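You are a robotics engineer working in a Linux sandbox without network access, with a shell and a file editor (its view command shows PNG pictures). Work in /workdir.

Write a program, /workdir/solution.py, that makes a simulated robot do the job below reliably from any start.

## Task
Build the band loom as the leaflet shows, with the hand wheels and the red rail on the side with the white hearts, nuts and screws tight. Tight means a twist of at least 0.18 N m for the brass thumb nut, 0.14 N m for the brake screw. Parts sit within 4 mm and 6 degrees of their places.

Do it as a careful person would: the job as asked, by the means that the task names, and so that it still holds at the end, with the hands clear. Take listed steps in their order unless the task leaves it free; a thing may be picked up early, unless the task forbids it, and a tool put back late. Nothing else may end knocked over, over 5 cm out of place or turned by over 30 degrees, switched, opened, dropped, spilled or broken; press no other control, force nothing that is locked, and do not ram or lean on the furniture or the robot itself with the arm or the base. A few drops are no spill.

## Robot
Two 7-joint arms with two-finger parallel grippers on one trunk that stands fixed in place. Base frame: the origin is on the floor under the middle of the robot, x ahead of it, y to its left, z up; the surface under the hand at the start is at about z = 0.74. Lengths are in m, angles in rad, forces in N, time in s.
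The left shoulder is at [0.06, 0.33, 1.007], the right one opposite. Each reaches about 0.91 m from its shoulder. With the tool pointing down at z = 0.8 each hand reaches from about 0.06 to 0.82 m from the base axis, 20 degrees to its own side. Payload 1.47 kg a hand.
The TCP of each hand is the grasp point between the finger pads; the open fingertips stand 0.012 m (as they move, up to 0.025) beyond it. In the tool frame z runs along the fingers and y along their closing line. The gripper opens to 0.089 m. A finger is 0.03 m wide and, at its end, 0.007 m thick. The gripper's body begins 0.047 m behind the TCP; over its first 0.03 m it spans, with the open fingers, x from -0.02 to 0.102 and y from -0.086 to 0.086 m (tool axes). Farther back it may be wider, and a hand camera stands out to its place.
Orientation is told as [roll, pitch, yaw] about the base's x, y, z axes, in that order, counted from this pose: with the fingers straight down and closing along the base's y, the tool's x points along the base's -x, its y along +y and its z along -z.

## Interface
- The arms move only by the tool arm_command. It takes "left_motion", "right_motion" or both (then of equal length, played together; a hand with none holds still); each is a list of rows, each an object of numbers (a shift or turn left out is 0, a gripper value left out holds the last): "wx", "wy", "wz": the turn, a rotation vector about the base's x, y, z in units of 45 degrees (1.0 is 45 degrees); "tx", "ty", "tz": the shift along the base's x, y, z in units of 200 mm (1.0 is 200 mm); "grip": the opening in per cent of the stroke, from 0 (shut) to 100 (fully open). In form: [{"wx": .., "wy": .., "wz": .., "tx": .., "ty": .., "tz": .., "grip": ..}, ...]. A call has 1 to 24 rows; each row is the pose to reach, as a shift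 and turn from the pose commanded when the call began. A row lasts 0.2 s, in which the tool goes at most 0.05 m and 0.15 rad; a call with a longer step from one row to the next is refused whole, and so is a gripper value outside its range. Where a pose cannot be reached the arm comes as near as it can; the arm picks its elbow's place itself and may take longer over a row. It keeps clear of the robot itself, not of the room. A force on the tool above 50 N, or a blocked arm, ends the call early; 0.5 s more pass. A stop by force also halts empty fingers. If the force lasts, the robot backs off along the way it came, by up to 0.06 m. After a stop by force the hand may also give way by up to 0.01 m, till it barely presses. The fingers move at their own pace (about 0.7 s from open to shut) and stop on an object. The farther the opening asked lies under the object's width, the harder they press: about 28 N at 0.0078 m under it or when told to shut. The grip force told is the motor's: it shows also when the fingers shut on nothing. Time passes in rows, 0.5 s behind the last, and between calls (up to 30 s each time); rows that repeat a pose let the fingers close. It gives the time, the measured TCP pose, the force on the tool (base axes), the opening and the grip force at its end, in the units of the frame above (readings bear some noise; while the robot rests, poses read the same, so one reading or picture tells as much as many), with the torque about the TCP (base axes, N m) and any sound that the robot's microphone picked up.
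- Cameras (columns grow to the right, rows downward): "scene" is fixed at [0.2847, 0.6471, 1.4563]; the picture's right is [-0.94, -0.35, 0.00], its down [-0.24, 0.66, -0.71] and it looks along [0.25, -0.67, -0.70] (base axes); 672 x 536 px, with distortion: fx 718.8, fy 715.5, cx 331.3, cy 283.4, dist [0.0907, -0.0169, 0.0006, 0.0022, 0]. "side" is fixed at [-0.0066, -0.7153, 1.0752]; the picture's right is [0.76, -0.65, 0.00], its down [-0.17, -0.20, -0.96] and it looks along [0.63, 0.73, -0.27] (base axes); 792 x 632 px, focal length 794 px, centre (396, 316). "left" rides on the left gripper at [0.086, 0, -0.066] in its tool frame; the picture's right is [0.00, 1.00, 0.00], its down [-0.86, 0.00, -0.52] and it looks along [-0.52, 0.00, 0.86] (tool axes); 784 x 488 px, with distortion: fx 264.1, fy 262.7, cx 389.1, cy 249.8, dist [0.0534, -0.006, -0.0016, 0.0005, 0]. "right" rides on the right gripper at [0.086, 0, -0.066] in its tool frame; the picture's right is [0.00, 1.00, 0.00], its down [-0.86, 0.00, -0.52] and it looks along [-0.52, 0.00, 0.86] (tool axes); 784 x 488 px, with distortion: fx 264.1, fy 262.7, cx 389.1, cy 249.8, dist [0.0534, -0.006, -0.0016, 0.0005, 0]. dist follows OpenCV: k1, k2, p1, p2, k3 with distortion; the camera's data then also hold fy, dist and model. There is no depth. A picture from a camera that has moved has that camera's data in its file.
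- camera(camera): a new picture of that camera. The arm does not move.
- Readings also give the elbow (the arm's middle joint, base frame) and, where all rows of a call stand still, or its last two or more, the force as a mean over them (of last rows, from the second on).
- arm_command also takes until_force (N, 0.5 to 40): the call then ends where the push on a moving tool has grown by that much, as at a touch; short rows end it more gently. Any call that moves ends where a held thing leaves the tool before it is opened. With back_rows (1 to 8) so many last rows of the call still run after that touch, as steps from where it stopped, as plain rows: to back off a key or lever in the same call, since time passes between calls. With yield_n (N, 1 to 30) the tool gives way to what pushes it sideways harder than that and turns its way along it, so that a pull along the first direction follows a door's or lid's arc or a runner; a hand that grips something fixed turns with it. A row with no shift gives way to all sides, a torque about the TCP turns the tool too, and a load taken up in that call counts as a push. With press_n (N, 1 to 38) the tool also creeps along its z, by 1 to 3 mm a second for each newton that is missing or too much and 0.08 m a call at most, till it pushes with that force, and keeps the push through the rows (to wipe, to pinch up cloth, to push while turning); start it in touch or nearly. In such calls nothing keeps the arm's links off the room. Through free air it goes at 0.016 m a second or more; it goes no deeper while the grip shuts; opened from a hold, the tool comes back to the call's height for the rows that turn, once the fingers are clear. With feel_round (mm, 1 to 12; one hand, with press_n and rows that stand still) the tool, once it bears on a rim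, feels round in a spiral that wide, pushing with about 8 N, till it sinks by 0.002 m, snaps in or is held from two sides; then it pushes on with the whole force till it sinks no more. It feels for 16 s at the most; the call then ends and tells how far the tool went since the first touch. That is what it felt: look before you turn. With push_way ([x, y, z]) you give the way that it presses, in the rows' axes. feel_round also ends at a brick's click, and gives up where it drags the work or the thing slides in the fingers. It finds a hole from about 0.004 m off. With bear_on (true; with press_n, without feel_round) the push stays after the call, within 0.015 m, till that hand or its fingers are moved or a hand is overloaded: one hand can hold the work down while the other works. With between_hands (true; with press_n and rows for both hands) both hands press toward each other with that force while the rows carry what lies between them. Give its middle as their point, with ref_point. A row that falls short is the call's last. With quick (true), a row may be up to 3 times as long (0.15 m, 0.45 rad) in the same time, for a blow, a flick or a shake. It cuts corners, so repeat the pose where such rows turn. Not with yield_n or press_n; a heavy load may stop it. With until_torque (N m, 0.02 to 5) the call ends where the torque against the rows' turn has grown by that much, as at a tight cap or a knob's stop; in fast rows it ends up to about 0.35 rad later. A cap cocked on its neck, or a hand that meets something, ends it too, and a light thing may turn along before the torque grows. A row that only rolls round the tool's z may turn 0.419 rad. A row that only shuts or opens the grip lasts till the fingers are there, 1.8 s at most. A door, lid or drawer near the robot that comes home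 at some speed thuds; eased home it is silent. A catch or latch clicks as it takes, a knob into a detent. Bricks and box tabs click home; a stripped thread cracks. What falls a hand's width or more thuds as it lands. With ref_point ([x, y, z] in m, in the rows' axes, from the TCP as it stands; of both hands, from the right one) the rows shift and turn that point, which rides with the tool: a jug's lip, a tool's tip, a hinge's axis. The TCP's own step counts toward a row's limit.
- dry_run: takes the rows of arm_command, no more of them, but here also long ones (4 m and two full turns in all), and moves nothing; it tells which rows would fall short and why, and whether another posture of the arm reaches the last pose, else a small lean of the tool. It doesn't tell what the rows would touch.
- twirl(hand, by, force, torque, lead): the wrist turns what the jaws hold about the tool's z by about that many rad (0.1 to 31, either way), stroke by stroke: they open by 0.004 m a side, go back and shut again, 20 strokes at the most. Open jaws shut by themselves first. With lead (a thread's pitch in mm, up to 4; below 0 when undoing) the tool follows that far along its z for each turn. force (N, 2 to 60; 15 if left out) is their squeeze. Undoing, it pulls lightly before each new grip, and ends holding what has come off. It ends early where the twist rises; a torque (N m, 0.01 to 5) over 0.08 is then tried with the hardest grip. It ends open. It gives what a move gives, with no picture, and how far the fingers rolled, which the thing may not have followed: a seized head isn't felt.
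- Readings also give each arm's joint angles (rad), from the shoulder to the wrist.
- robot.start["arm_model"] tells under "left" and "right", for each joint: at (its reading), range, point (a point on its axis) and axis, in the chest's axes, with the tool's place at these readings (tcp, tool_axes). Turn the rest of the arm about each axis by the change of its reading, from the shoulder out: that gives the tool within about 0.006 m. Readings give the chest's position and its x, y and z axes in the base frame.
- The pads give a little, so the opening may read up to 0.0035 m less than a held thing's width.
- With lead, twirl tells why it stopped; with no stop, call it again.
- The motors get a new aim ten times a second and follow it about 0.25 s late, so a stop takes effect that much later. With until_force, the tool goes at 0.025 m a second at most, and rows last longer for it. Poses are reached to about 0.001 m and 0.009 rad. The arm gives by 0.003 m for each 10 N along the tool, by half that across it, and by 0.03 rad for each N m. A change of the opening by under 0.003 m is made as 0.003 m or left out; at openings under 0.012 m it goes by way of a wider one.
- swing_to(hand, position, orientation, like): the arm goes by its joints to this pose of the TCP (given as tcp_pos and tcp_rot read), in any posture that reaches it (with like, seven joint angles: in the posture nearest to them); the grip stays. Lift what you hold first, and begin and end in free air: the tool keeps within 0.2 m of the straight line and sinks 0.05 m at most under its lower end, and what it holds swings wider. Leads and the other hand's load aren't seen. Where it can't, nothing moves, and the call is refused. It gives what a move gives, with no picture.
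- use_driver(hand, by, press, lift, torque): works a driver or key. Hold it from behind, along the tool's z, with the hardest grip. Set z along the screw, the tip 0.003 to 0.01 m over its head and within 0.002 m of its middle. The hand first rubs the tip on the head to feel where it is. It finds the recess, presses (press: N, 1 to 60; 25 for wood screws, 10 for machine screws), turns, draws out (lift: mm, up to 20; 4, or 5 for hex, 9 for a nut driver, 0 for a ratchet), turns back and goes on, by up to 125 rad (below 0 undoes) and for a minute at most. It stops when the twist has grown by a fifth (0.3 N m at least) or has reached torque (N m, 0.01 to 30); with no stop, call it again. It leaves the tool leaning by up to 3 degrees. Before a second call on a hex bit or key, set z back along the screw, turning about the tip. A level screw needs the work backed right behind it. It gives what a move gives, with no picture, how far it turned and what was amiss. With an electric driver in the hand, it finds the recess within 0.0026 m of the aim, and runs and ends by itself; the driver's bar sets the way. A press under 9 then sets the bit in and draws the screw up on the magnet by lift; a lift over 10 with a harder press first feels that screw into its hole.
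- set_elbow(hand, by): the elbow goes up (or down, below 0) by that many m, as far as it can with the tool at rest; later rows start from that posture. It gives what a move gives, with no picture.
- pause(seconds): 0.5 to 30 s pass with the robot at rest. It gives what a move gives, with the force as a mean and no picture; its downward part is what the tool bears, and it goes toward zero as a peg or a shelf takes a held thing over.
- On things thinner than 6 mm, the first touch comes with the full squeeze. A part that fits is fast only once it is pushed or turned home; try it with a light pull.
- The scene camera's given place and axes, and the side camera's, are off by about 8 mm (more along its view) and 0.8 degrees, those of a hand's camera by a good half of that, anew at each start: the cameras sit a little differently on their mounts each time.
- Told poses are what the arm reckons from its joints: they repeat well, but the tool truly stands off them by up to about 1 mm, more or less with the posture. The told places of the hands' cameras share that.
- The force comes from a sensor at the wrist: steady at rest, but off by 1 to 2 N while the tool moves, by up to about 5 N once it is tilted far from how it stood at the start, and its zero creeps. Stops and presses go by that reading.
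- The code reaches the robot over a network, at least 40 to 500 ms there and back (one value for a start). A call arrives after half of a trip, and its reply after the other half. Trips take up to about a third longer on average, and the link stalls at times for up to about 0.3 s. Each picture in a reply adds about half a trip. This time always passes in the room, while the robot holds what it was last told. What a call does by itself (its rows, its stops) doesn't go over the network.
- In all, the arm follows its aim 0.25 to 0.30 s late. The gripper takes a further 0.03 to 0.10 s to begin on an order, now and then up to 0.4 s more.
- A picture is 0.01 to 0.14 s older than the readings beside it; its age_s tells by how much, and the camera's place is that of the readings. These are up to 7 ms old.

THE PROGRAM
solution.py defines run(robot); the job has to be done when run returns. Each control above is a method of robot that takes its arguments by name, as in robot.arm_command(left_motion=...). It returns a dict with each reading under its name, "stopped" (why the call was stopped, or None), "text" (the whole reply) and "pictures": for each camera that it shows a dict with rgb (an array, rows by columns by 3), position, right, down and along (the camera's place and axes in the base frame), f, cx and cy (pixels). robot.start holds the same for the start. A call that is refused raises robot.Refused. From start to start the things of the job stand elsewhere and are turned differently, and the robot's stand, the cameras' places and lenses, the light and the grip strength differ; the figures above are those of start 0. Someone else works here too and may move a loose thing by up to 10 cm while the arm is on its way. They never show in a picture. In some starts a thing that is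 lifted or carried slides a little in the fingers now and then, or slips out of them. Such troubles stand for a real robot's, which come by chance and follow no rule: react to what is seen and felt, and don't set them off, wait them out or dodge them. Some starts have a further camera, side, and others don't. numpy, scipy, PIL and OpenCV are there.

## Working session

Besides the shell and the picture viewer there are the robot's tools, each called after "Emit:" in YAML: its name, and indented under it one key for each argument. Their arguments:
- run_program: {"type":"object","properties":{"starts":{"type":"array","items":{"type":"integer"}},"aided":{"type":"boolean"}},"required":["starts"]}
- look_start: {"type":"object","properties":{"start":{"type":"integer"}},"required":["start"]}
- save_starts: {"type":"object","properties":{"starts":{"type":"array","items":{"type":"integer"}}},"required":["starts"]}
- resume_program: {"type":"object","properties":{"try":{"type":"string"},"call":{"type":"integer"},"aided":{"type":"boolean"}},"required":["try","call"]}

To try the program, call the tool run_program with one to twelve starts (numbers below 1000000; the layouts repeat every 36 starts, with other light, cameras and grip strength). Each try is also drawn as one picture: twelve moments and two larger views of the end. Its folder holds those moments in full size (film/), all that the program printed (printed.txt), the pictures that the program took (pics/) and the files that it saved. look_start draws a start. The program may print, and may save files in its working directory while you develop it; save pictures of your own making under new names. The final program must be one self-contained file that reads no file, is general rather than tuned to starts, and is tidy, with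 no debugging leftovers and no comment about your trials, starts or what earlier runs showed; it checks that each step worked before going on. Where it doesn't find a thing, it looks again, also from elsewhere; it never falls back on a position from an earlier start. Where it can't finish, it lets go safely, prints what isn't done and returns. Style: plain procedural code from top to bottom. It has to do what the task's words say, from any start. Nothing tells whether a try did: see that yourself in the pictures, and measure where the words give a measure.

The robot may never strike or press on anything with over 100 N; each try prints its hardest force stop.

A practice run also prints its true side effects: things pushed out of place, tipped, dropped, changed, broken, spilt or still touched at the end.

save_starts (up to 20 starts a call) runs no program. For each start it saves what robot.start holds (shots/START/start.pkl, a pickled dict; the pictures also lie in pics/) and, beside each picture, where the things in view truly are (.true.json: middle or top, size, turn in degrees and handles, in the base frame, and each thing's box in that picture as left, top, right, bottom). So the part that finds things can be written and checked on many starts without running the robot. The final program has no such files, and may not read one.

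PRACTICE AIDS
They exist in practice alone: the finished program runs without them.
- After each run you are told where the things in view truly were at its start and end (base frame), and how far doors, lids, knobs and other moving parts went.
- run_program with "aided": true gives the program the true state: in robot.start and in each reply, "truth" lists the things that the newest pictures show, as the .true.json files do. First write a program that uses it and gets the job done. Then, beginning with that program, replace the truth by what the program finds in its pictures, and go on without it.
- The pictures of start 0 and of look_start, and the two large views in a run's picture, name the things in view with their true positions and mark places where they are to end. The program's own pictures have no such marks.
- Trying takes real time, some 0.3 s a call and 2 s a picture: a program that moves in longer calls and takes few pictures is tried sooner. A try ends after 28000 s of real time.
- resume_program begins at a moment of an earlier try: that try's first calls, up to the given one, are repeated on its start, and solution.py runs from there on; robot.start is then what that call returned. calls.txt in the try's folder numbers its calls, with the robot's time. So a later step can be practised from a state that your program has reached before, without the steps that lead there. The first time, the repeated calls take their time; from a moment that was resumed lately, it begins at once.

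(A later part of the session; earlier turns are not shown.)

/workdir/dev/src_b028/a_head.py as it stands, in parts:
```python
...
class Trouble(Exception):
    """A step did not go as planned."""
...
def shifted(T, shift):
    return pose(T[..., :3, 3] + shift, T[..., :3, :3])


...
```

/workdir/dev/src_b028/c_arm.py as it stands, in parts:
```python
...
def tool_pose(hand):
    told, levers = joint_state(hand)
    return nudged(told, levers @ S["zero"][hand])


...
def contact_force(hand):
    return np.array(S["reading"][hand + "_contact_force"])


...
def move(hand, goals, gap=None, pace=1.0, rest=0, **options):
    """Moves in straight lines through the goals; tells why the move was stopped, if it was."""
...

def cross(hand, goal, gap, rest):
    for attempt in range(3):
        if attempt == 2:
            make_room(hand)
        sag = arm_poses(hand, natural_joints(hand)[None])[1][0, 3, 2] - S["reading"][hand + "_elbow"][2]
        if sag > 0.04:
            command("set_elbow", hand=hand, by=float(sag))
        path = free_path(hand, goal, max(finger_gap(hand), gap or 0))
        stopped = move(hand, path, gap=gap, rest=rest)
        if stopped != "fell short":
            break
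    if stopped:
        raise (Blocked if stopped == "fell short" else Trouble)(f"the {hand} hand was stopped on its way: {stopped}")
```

View /workdir/pics/ends.png

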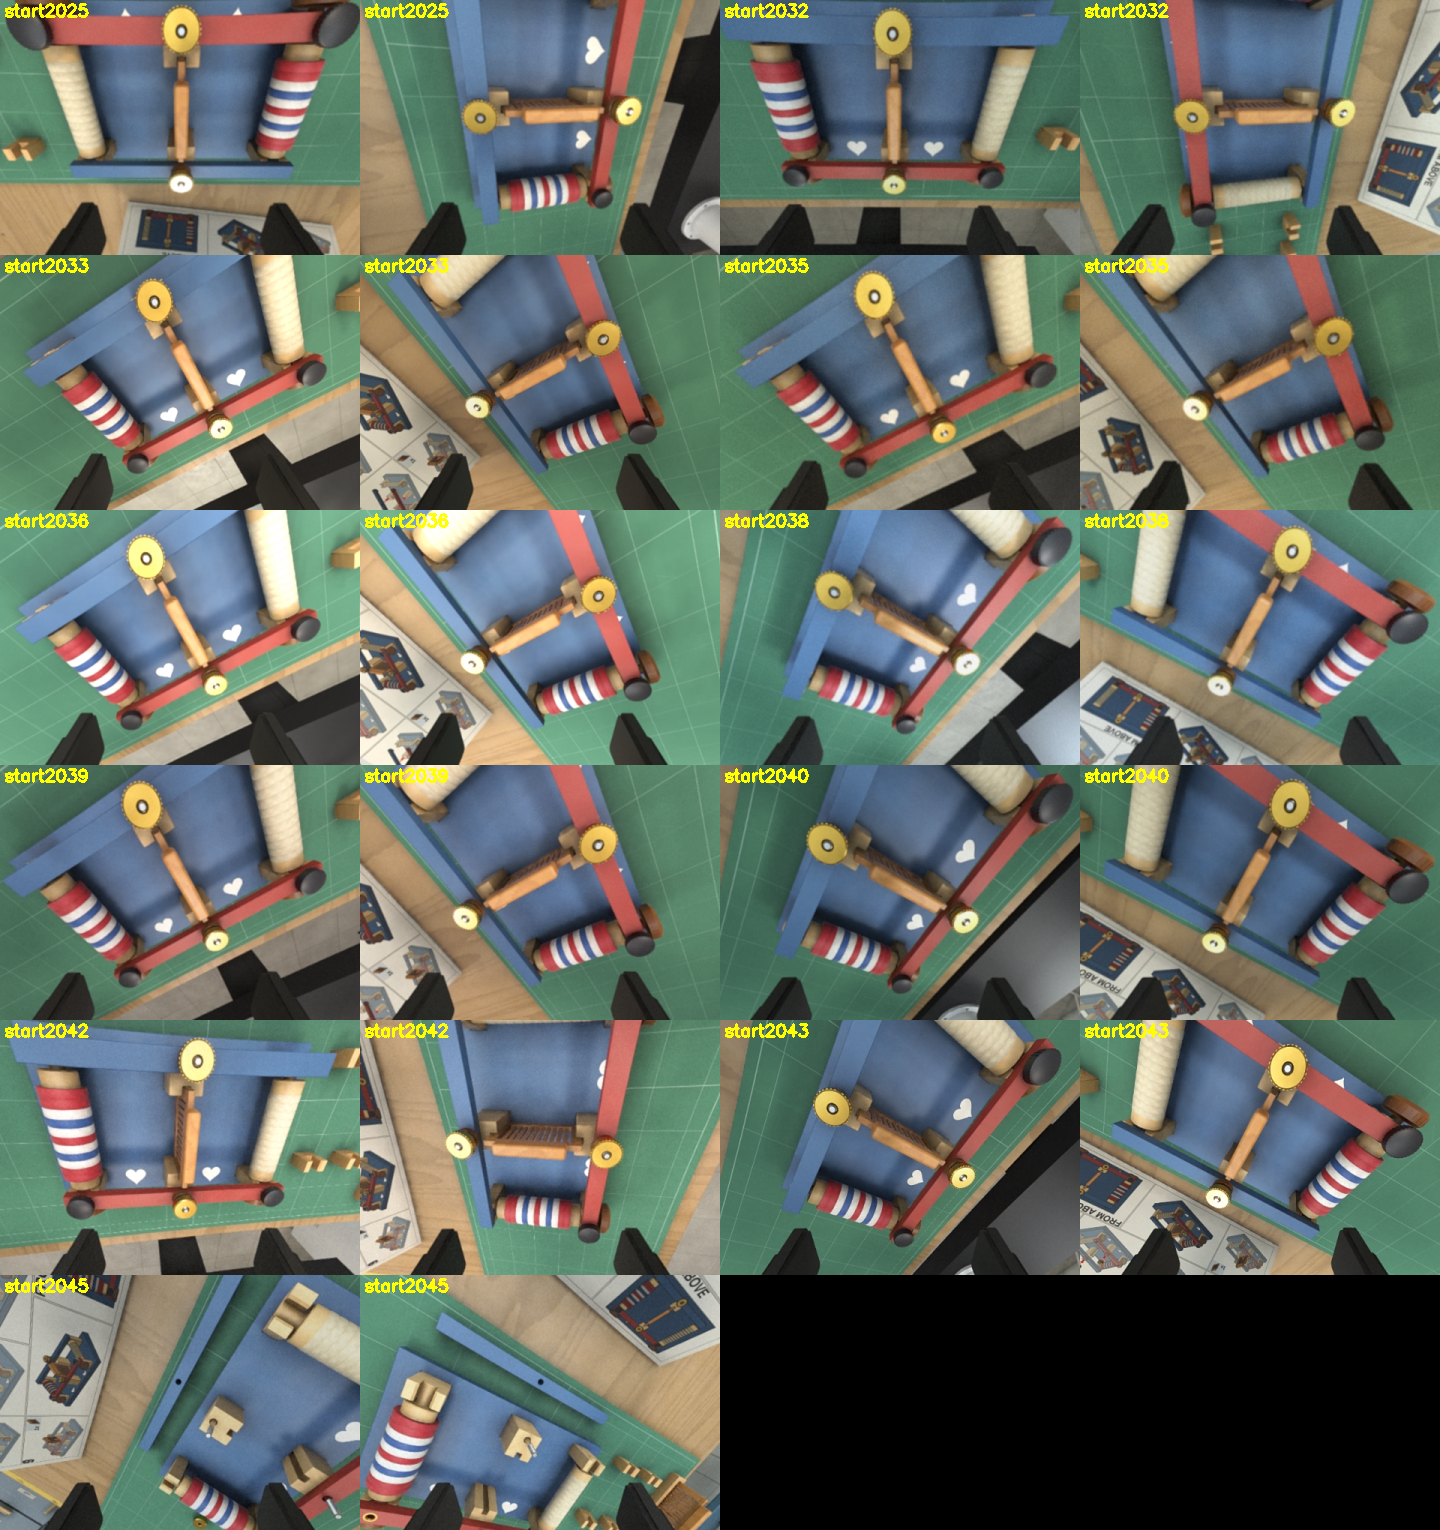

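```bash
cd /workdir; cat > solution.py <<'EOF'
import numpy as np
def run(robot):
    s=robot.start
    for k in ("time","right_tcp_pos","right_tcp_rot","right_joint angles","right_elbow","right_contact_force","right_finger_gap","left_tcp_pos","left_joint angles","left_elbow","stopped"): print(k,s.get(k))
    print([l for l in s["text"].split("\n") if l and not l.startswith(("left_","right_","chest","time"))])
    robot.camera(camera="scene"); robot.camera(camera="right")
EOF
grep -c . runs/028_start2042/calls.txt; head -3 runs/028_start2042/calls.txt
```

```text
537
1 1.1 s arm_command
2 2.5 s arm_command
3 6.3 s swing_to
```

Emit:
resume_program:
  try: "028_start2042"
  call: 97

```text
start 2042: the program ran to its end; ended at 227 s after 2 calls; force stops 0; side effects: loom post3 is still touched; picture: runs/030_start2042/film.png
truly, at the start (base frame, m): notched post middle [0.676, 0.312, 0.782], turned 108.0 degrees; notched post middle [0.613, 0.369, 0.782], turned -60.0 degrees; notched post middle [0.834, 0.202, 0.749], turned -86.0 degrees; notched post middle [0.8, 0.071, 0.774], turned -78.0 degrees; grooved post middle [0.566, 0.449, 0.782], turned -173.0 degrees; wooden washer middle [0.404, 0.259, 0.749], turned 163.0 degrees; grooved post middle [0.756, 0.423, 0.782], turned 51.0 degrees; wooden washer middle [0.56, 0.37, 0.752], turned -90.0 degrees; warp beam middle [0.612, -0.145, 0.77], turned -90.0 degrees; cloth beam middle [0.612, -0.215, 0.77], turned -90.0 degrees; brake rail middle [0.465, 0.08, 0.757], turned -90.0 degrees; plain rail middle [0.742, 0.08, 0.757], turned -90.0 degrees; rigid heddle middle [0.66, -0.305, 0.796], turned -90.0 degrees; brass thumb nut middle [0.425, 0.444, 0.755], turned -116.0 degrees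; brass thumb nut middle [0.423, 0.128, 0.755], turned -19.0 degrees; brake screw middle [0.435, -0.307, 0.761], turned 54.0 degrees
truly, at the end (base frame, m): notched post middle [0.678, -0.03, 0.79], turned 90.0 degrees; notched post middle [0.542, -0.03, 0.79], turned -90.0 degrees; notched post middle [0.834, 0.202, 0.749], turned -86.0 degrees; notched post middle [0.68, 0.188, 0.806], turned -91.0 degrees; grooved post middle [0.566, 0.449, 0.782], turned -173.0 degrees; wooden washer middle [0.404, 0.259, 0.749], turned 162.0 degrees; grooved post middle [0.756, 0.423, 0.782], turned 51.0 degrees; wooden washer middle [0.56, 0.37, 0.752], turned -90.0 degrees; warp beam middle [0.612, -0.145, 0.77], turned -90.0 degrees; cloth beam middle [0.612, -0.215, 0.77], turned -90.0 degrees; brake rail middle [0.465, 0.08, 0.757], turned -90.0 degrees; plain rail middle [0.742, 0.08, 0.757], turned -90.0 degrees; rigid heddle middle [0.66, -0.305, 0.796], turned -90.0 degrees; brass thumb nut middle [0.425, 0.444, 0.755], turned -116.0 degrees; brass thumb nut middle [0.423, 0.128, 0.755], turned -19.0 degrees; brake screw middle [0.437, -0.307, 0.761], turned 4.0 degrees
time 226.8
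right_tcp_pos [0.6664, 0.1875, 0.8516]
right_tcp_rot [0.003, 0.53, 3.131]
right_joint angles [0.867, 1.147, -0.183, 0.761, -0.283, 0.892, 0.972]
right_elbow [0.2541, -0.116, 1.0801]
right_contact_force [-0.5, -2.7, 8.3]
right_finger_gap 0.032
left_tcp_pos [0.3297, 0.5205, 1.0594]
left_joint angles [-0.433, -0.513, -0.138, 2.25, -0.072, 1.401, 0.068]
left_elbow [-0.032, 0.295, 1.2882]
stopped None
["right joints allow a turn about the tool's z of: [2.269, -4.189]"]
```

```bash
cd /workdir; python3 - <<'EOF'
p='src/c_arm.py'
s=open(p).read()
old='''def cross(hand, goal, gap, rest):
    for attempt in range(3):
'''
new='''def cross(hand, goal, gap, rest):
    """Goes to a pose along a free path; where the hand or its load comes down on something, it lifts off again."""
    unloaded = contact_force(hand)
    for attempt in range(3):
'''
assert old in s
s=s.replace(old,new)
old='''        stopped = move(hand, path, gap=gap, rest=rest)
        if stopped != "fell short":
            break
'''
new='''        stopped = move(hand, path, gap=gap, rest=rest)
        if stopped and (contact_force(hand) - unloaded)[2] > 4:
            move(hand, shifted(tool_pose(hand), 0.03 * Z), pace=0.3)
            raise Trouble(f"the {hand} hand came down on something")
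        if stopped != "fell short":
            break
'''
assert old in s
s=s.replace(old,new)
open(p,'w').write(s)
EOF
python3 dev/build.py final; python3 dev/undef.py; awk 'length>120' solution.py | wc -l; python3 -m py_compile solution.py && echo ok; grep -n "open(\|pickle\|truth\|log(\|checkpoint" solution.py; cat src/a_head.py; cat src/f_survey.py
```

```text
unused {'run'}
0
ok
"""Builds the band loom of the leaflet with two arms and their hand cameras.

Every thing is a small solid model.  The models are found in the pictures by their colours and edges,
and the same models serve to plan grips and paths that touch nothing.  Poses are 4 x 4 matrices.
"""
import itertools

import cv2
import numpy as np
from scipy.spatial.transform import Rotation

MM = 0.001
X, Y, Z = np.eye(3)
HANDS = ("left", "right")
TABLE_Z, MAT_Z, BASE_Z = 0.740, 0.748, 0.772
CRUISE_Z = 0.822  # the lowest level at which things are carried
FULL_GAP = 0.089
PLAY = 0.014  # how much wider than a part the fingers open
APPROACH = 0.055  # the straight last stretch to a grip
HOVER = 0.012  # how far over its place a part is lined up
SLACK = 0.008  # a part that ends no more than this too high has entered its seat
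PITCH, THREAD = 0.001, 0.006  # the threads' pitch and their length till tight
SURE, LIKELY = 0.55, 0.42  # how well a model has to agree with the pictures
TOOL_AT_ZERO = np.diag([-1.0, 1.0, -1.0])
CAMERA_AT = np.array([0.0865, 0.0, -0.0657])
CAMERA_AXES = np.array([[0.0, -0.8559, -0.5171], [1.0, 0.0, 0.0], [0.0, -0.5171, 0.8559]])

# Solids in mm: boxes (x0, x1, y0, y1, z0, z1) and drums along z (radius, z0, z1, x, y).
# Marks on their faces: rings (radius, z, x, y) and pits (x0, x1, y0, y1, z).
# rests: the thing's own directions that may point up as it lies.  poises: more of them, in which it isn't steady.
# flip: a half turn about this axis doesn't show.  footed: it matters all the same, for it puts the thing on its head.
RAIL_BOXES = [(-128, 128, -9, 9, -3, 9), (-115.7, -104.3, -9, 9, -9, -3), (104.3, 115.7, -9, 9, -9, -3)]
RAIL_RINGS = [(3.7, 9, 0, 0), (3.7, -3, 0, 0)]
BEAM_DRUMS = [(19.8, -90.5, -82, 0, 0), (6, -82, 79, 0, 0), (15, -56, 56, 0, 0)]
SHAPES = {
    "base": dict(
        colour="blue", rests=[Z], flip=Z, bevel=0.1, boxes=[(-90, 90, -150, 150, -24, 0)],
        drums=[(3, 0, 90, -68, 0), (3, 0, 90, 68, 0)],
        pits=[(x - 9.4, x + 9.4, y - 16.4, y + 16.4, 0) for x in (-68, 68) for y in (-110, 110)]
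        + [(x - 18.4, x + 18.4, -16.4, 16.4, 0) for x in (-59, 59)]),
    "mat": dict(colour="green", rests=[Z], flip=Z, boxes=[(-180, 180, -425, 425, -8, 0)]),
    "leaflet": dict(colour="white", rests=[0.866 * Z - 0.5 * X], boxes=[(-1, 1, -210.5, 210.5, -12, 290)]),
    "cradle": dict(colour="wood", rests=[Z], flip=Z, boxes=[(x - 9, x + 9, *rest) for x in (-68, 68) for rest in (
        (-16, 16, -18, -2), (-16, -6.3, -2, 17.7), (6.3, 16, -2, 17.7))]),
    "heddle stand": dict(colour="wood", rests=[Z], flip=Z, boxes=[(-14, 14, -58, 58, -9, 10)]),
    "screw block": dict(colour="wood", rests=[Z], flip=Z, boxes=[(-50, 50, -15, 15, -12, 12)],
                        rings=[(3.8, 12, -30, 0), (3.8, 12, 30, 0)]),
    "notched post": dict(colour="wood", rests=[Z, -Z, X, Y], flip=Z, boxes=[
        (-16, 16, -9, 9, -34, 14), (-16, -6.6, -9, 9, 14, 34), (6.6, 16, -9, 9, 14, 34)]),
    "grooved post": dict(
        colour="wood", rests=[Z, X, Y, -Y], flip=Y, footed=True, rings=[(4, -34, 0, 9), (4, 34, 0, 9)],
        boxes=[(-16, 16, -10, 18, -34, 34), (-16, -3.7, -18, -10, -34, 34), (3.7, 16, -18, -10, -34, 34)]),
    "warp beam": dict(colour="striped", rests=[X], drums=BEAM_DRUMS + [(20, -44, 44, 0, 0)],
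                      rings=[(20, z, 0, 0) for z in range(-28, 29, 8)]),
    "cloth beam": dict(colour="cream", rests=[X], drums=BEAM_DRUMS + [(15.4, -44, 44, 0, 0)]),
    "red rail": dict(colour="red", rests=[Z, -Z, Y], flip=Z, boxes=RAIL_BOXES,
                     rings=RAIL_RINGS + [(2.8, z, x, 0) for x in (-110, 110) for z in (-9, 9)]),
    "blue rail": dict(colour="blue", rests=[Z, -Z, Y], flip=Z, boxes=RAIL_BOXES, rings=RAIL_RINGS),
    "washer": dict(colour="brown", rests=[Z, X], flip=X, bevel=0.35, drums=[(12, -4, 4, 0, 0)],
                   rings=[(3.7, -4, 0, 0), (3.7, 4, 0, 0)]),
    "nut": dict(colour="brass", rests=[Z, -Z, X], bevel=0.35, drums=[(13, -3, 7, 0, 0), (7, -7, -3, 0, 0)],
                rings=[(3.5, -7, 0, 0), (3.5, 7, 0, 0)]),
    "screw": dict(colour="grey", rests=[X, -Z], poises=[0.881 * X + 0.473 * Z], shank=range(-14, 3, 2),
                  bevel=0.5, drums=[(13, 6, 16, 0, 0), (3, -16, 6, 0, 0)]),
    "heddle": dict(colour="orange", rests=[X], poises=[Z], flip=Z,
                   boxes=[(-2.8, 2.8, -48, 48, -45, 29), (-5.8, 5.8, -33.7, 33.7, 29, 44.5)]),
}

# Grips in mm: the closing axis, the width there, the points to grip and how far the fingertips may reach past them.
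POST_POINTS = [(0, 0, -21), (0, 0, 0), (0, 0, 21)]
POST_END_GRIP = (Z, 68, [(0, 0, 0)], (5, -3))
RAIL_POINTS = [(x, 0, 3) for x in (0, -45, 45, -70, 70, -115, 115)]
RAIL_GRIPS = [(Y, 18, RAIL_POINTS, (8, 3.5, 0)), (Z, 12, [(0, 0, 3)], (6, 0, -4))]
BEAM_POINTS = [(0, 0, -8), (0, 0, -36), (0, 0, 36)]
BEAM_END_GRIPS = [(Y, 12, [(0, 0, 74)], (6, 3)), (Z, 8.5, [(0, 0, -86.25)], (-9,))]
GRIPS = {
    "notched post": [(Y, 18, POST_POINTS, (11, 3, -5)), (X, 32, POST_POINTS, (11, 3, -5)), POST_END_GRIP],
    "grooved post": [(X, 32, POST_POINTS, (11, 3)), (Y, 36, POST_POINTS, (11, 3)), POST_END_GRIP],
    "warp beam": [(Y, 40, BEAM_POINTS, (12, 7, 4))] + BEAM_END_GRIPS,
    "cloth beam": [(Y, 30.8, BEAM_POINTS, (12, 7, 4))] + BEAM_END_GRIPS,
    "red rail": RAIL_GRIPS,
    "blue rail": RAIL_GRIPS,
    "washer": [(Y, 24, [(0, 0, 0)], (8, 2, 0.5, -1.5, -3.5)), (Z, 8, [(0, 0, 0)], (6, 0))],
    "nut": [(Y, 26, [(0, 0, 2)], (6, 3.5, 1.5, -1, -3)), (Z, 14, [(0, 0, 0)], (7, 0))],
    "screw": [(Y, 26, [(0, 0, 11)], (8, 5, 3, 1.5, 0)), (Z, 11.8, [(0, 0, 11)], (6, 0, -5.5, -8)),
              (Y, 6, [(0, 0, -2), (0, 0, -8), (0, 0, -13)], (5, 2))],
    "heddle": [(X, 12, [(0, 0, 37)], (6,)), (Y, 68, [(0, 0, 37)], (6, 2, -2, -7))],
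}

HOLDERS = {"warp beam": "cradle", "cloth beam": "cradle", "heddle": "heddle stand"}

# Ranges of hue in degrees, and of saturation and brightness as shares of the most.
COLOURS = {
    "blue": [(190, 245, 0.2, 1, 0.08, 1)],
    "green": [(95, 180, 0.12, 1, 0.08, 1)],
    "red": [(-25, 16, 0.3, 1, 0.12, 1)],
    "wood": [(18, 62, 0.15, 0.85, 0.15, 1)],
    "orange": [(14, 45, 0.35, 1, 0.12, 1)],
    "brown": [(0, 33, 0.15, 0.9, 0.12, 1)],
    "cream": [(15, 75, 0.03, 0.75, 0.2, 1)],
    "white": [(0, 360, 0, 0.3, 0.4, 1)],
    "striped": [(180, 430, 0, 1, 0.15, 1)],
    "brass": [(30, 85, 0.18, 1, 0.12, 1), (0, 360, 0, 0.25, 0.72, 1)],
    "grey": [(0, 360, 0, 0.19, 0, 0.7), (180, 440, 0, 0.28, 0, 0.6), (0, 360, 0, 0.5, 0, 0.14)],
    "steel": [(0, 360, 0, 0.19, 0, 1), (180, 440, 0, 0.28, 0, 0.6), (0, 360, 0, 0.5, 0, 0.14)],
}

# The state of the work: the robot's last readings, its calibration, the things, the seats and what each hand holds.
S = {}


class Trouble(Exception):
    """A step did not go as planned."""


class Blocked(Trouble):
    """The hand can't get to a pose."""


# ---------------------------------------------------------------- poses

def turn(axis, degrees):
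    """Rotation matrices about an axis, for one angle or many."""
    return Rotation.from_rotvec(np.multiply.outer(np.radians(degrees), axis)).as_matrix()


def rotvec(R):
    return Rotation.from_matrix(R).as_rotvec()


def pose(p=(0, 0, 0), R=np.eye(3)):
    p, R = np.asarray(p, float), np.asarray(R, float)
    T = np.zeros(np.broadcast_shapes(p.shape[:-1], R.shape[:-2]) + (4, 4))
    T[..., :3, :3], T[..., :3, 3], T[..., 3, 3] = R, p, 1
    return T


def inverse(T):
    R = np.swapaxes(T[..., :3, :3], -1, -2)
    return pose(-np.einsum("...ij,...j->...i", R, T[..., :3, 3]), R)


def shifted(T, shift):
    return pose(T[..., :3, 3] + shift, T[..., :3, :3])


def nudged(T, step):
    """The pose shifted by step[:3] and turned about its own origin by step[3:], in base axes."""
    return pose(T[:3, 3] + step[:3], Rotation.from_rotvec(step[3:]).as_matrix() @ T[:3, :3])


def step_between(A, B):
    return np.r_[B[:3, 3] - A[:3, 3], rotvec(B[:3, :3] @ A[:3, :3].T)]


def apply(T, points):
    return np.asarray(points) @ T[:3, :3].T + T[:3, 3]


def length(v):
    return np.sqrt(np.einsum("...i,...i", v, v))


def unit(v):
    return v / np.maximum(length(v), 1e-9)[..., None]


def turn_onto(a, b):
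    """The shortest turn that takes one direction to another."""
    axis = np.cross(a, b)
    if length(axis) < 1e-6:
        axis = np.cross(a, np.eye(3)[np.argmin(np.abs(a))])
    return turn(unit(axis), np.degrees(np.arccos(np.clip(unit(a) @ unit(b), -1, 1))))


# ---------------------------------------------------------------- the first look round

def set_up(robot):
    start = robot.start
    S.update(robot=robot, reading=start, arms=start["arm_model"], chest=np.array(start["chest position"]),
             things=[], seats=[], failed=[], held=dict.fromkeys(HANDS),
             models={kind: make_model(shape) for kind, shape in SHAPES.items()})
    reset_calibration([])
    for hand in HANDS:
        move(hand, shifted(tool_pose(hand), Z * (1.1 - tool_pose(hand)[2, 3])), gap=FULL_GAP)
    for hand in HANDS:
        swing(hand, park_pose(hand))


def add(*kinds):
    things = [dict(kind=kind, pose=None) for kind in kinds]
    S["things"] += things
    return things


def levelled(T, height):
    return pose([*T[:2, 3], height], turn(Z, np.degrees(np.arctan2(T[1, 0], T[0, 0]))))


def on_base(x, y, z=0):
    """A point given in mm from the middle of the base's top, with the hearts toward -x."""
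    return apply(every("base")[0]["pose"], np.array([x, y, z]) * MM)


def calibrated(views):
    """Calibrates the cameras on the base; tells how well it then shows to the hand that sees it less well."""
    base = every("base")[0]
    base["pose"] = levelled(base["pose"], BASE_Z)
    for widest in (20, 28, 14):
        calibrate(views, np.geomspace(widest, 1.5, 40))
        worst = min(agreement("base", base["pose"], [view for view in views if view["hand"] == hand])[0]
                    for hand in {view["hand"] for view in views})
        if worst > 0.72:
            break
    return worst


def find_leaflet(leaflet, views):
    """Gives the leaflet its best pose and tells its merit; its printed frames mimic its edges, so slides are tried."""
    lose(leaflet)
    poses, fits = [c["pose"] for c in candidates("leaflet", views, (0.8, 0), 0.3, False, 3)], [(0, None)]
    for _ in range(2):
        poses = [fit_pose("leaflet", T, views, known(), (8, 6, 4, 3)) for T in poses]
        fits += [(merit("leaflet", T, views, known()), T) for T in poses]
        score, T = max(fits, key=lambda fit: fit[0])
        poses = shifted(T, np.outer(np.arange(-0.12, 0.13, 0.012), T[:3, 1])) if score else []
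    leaflet["pose"] = T
    return score


def find_base():
    """Finds the base and the leaflet from high above."""
    base, leaflet = add("base", "leaflet")
    views = []
    for hand, y, least in (("left", 0.05, 0.5), ("left", 0.2, LIKELY), ("right", -0.15, 0.25)):
        views += look(hand, np.array([0.58, y, MAT_Z]), 3, 0.43)
        find([base], views[::-1], (0.55, 0), (0.35, 0.4), 0.15)
        if base["pose"] is None or calibrated(views) < SURE:
            base["pose"] = None
            reset_calibration(views)
        elif find_leaflet(leaflet, views) > least:
            return views
    raise Trouble("the base or the leaflet was not found")


def whiteness(points, views):
    """How white the views show these points, by the median."""
    pixels = [(view, project(view, points)[0]) for view in views]
    return np.median(np.vstack([at_pixels(view["rgb"], uv)[at_pixels(view["free"], uv)] for view, uv in pixels]).min(1))


def find_hearts(views):
    """Turns the base's frame so that the white hearts lie toward its -x."""
    base = every("base")[0]
    here, opposite = (whiteness([on_base(x, -55), on_base(x, 55)], views) for x in (-69, 69))
    log("hearts", here, opposite)
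    if opposite > here:
        base["pose"] = base["pose"] @ pose(R=turn(Z, 180))


def find_mat(views):
    """The mat is the green patch round the base."""
    x, y = np.meshgrid(np.arange(-500, 500, 4), np.arange(-700, 700, 4))
    points = apply(every("base")[0]["pose"], np.stack([x, y, np.full(x.shape, -24)], 2) * MM)
    votes = np.zeros(x.shape)
    for view in views:
        uv = project(view, points)[0]
        votes += at_pixels(view["free"], uv) * (has_colour(at_pixels(view["rgb"], uv), "green") - 0.4)
    green = cv2.morphologyEx((votes > 0.5).astype(np.uint8), cv2.MORPH_OPEN, np.ones((3, 3)))
    patch = max(cv2.findContours(green, cv2.RETR_EXTERNAL, cv2.CHAIN_APPROX_NONE)[0], key=cv2.contourArea)
    corners = cv2.boxPoints(cv2.minAreaRect(points[patch[:, 0, 1], patch[:, 0, 0], :2].astype(np.float32)))
    short = min(corners[1] - corners[0], corners[2] - corners[1], key=length)
    guess = pose([*corners.mean(0), MAT_Z], turn(Z, np.degrees(np.arctan2(short[1], short[0]))))
    fitted = fit_pose("mat", guess, views, known(), (8, 6, 4, 3, 2), (0.02, 0.02, 1e-5, 1e-5, 1e-5, 0.1))
    add("mat")[0]["pose"] = fitted


def look_round():
    """Takes pictures of the whole work place with both hands, and calibrates their cameras on the base."""
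    views = find_base()
    middle = on_base(0, 0)
    for hand, places in (("left", [(-0.12, 0.33), (0.1, 0.36), (0.2, 0.15)]), ("right", [(-0.1, -0.33), (0.1, -0.3)])):
        views += look(hand, middle, 4)
        for x, y in places:
            views += look(hand, middle + [x, y, 0], 2)
    if calibrated(views) < SURE:
        raise Trouble("the cameras could not be calibrated")
    find_leaflet(every("leaflet")[0], views)
    find_hearts(views)
    return views


def look_closer(point, count, distance):
    """Pictures of a place by the hand that is nearer to it, or else by the other."""
    for hand in sorted(HANDS, key=lambda hand: (not S["held"][hand], length(shoulder(hand) - point))):
        views = look(hand, point, count, distance)
        if views:
            return views
    return []


def seek(things, views, middle, reach, least=LIKELY):
    """Finds things in the views, looking closer where a fit is doubtful; tells whether all are found."""
    for thorough in (False, True):
        doubtful = find(things, views, middle, reach, thorough=thorough)
        for c in doubtful[:len(lost(things)) + 2]:
            same = [thing for thing in lost(things) if thing["kind"] == c["kind"]]
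            if same and not overlaps(c["kind"], c["pose"], known()):
                close = look_closer(c["pose"][:3, 3], 3, 0.15 + S["models"][c["kind"]]["size"] / 2)
                views += close
                find(lost(things), close + c["views"][:max(2 - len(close), 0)], c["pose"][:3, 3], 0.03, least, True)
        if not lost(things):
            return True
    return False


def seek_everywhere(things, views, first=0):
    """Searches the whole work place, with more pictures from elsewhere for as long as something is missing."""
    rounds = [([], LIKELY), ([(x, y) for y in (380, 130, -130, -380) for x in (-140, 170)], LIKELY - 0.04),
              ([(x, y) for y in (-460, -230, 0, 230, 460) for x in (-180, 40, 260)], LIKELY - 0.09)]
    for places, least in rounds[first:]:
        views += [view for x, y in places for view in look_closer(on_base(x, y, -24), 1, 0.24)]
        if seek(things, views[-22:], on_base(60, 0), (0.33, 0.58) if places else (0.31, 0.47), least):
            return
    raise Trouble(f"the {lost(things)[0]['kind']} was not found")


def find_holder(thing):
    """A holder is under the thing that it holds."""
    kind = HOLDERS[thing["kind"]]
    along = thing["pose"][:3, 2 if S["models"][thing["kind"]]["round"] else 0]
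    guess = pose(thing["pose"][:3, 3], turn(Z, np.degrees(np.arctan2(along[1], along[0]))))
    guess = levelled(guess, ground_under(guess[:3, 3]) - S["models"][kind]["low"][2])
    guess = fit_pose(kind, guess, thing["views"], known(), (3, 2), (0.001, 0.001, 1e-5, 1e-5, 1e-5, 0.01))
    add(kind)[0]["pose"] = guess


def find_parts(views):
    find_mat(views)
    held = add(*HOLDERS)
    seek_everywhere(held, views)
    for thing in held:
        find_holder(thing)
    for kinds in (["screw block"], ["red rail", "blue rail"], ["notched post"] * 4 + ["grooved post"] * 2,
                  ["washer"] * 2, ["nut"] * 2, ["screw"] * 2):
        seek_everywhere(add(*kinds), views)
    for thing in S["things"]:
        thing.pop("views", None)
```

```bash
cd /workdir; cp solution.py dev/final_b031.py; rm -rf dev/src_b031; cp -r src dev/src_b031; ls runs | sed 's/.*start//' | sort -n | uniq | tr '\n' ' '
```

```text
0 drops 2 3 5 6 8 9 12 16 19 21 30 36 37 38 39 41 45 48 52 55 57 66 72 73 75 77 113 114 117 120 124 125 126 127 129 131 138 146 149 152 158 159 164 167 170 173 174 177 184 185 187 190 191 193 195 198 202 203 204 221 223 239 241 243 244 247 248 249 250 251 1000 1003 1009 1012 1016 1019 1022 1026 1029 1033 2016 2018 2019 2021 2022 2023 2025 2026 2028 2029 2031 2032 2033 2035 2036 2038 2039 2040 2042 2043 2045 
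```

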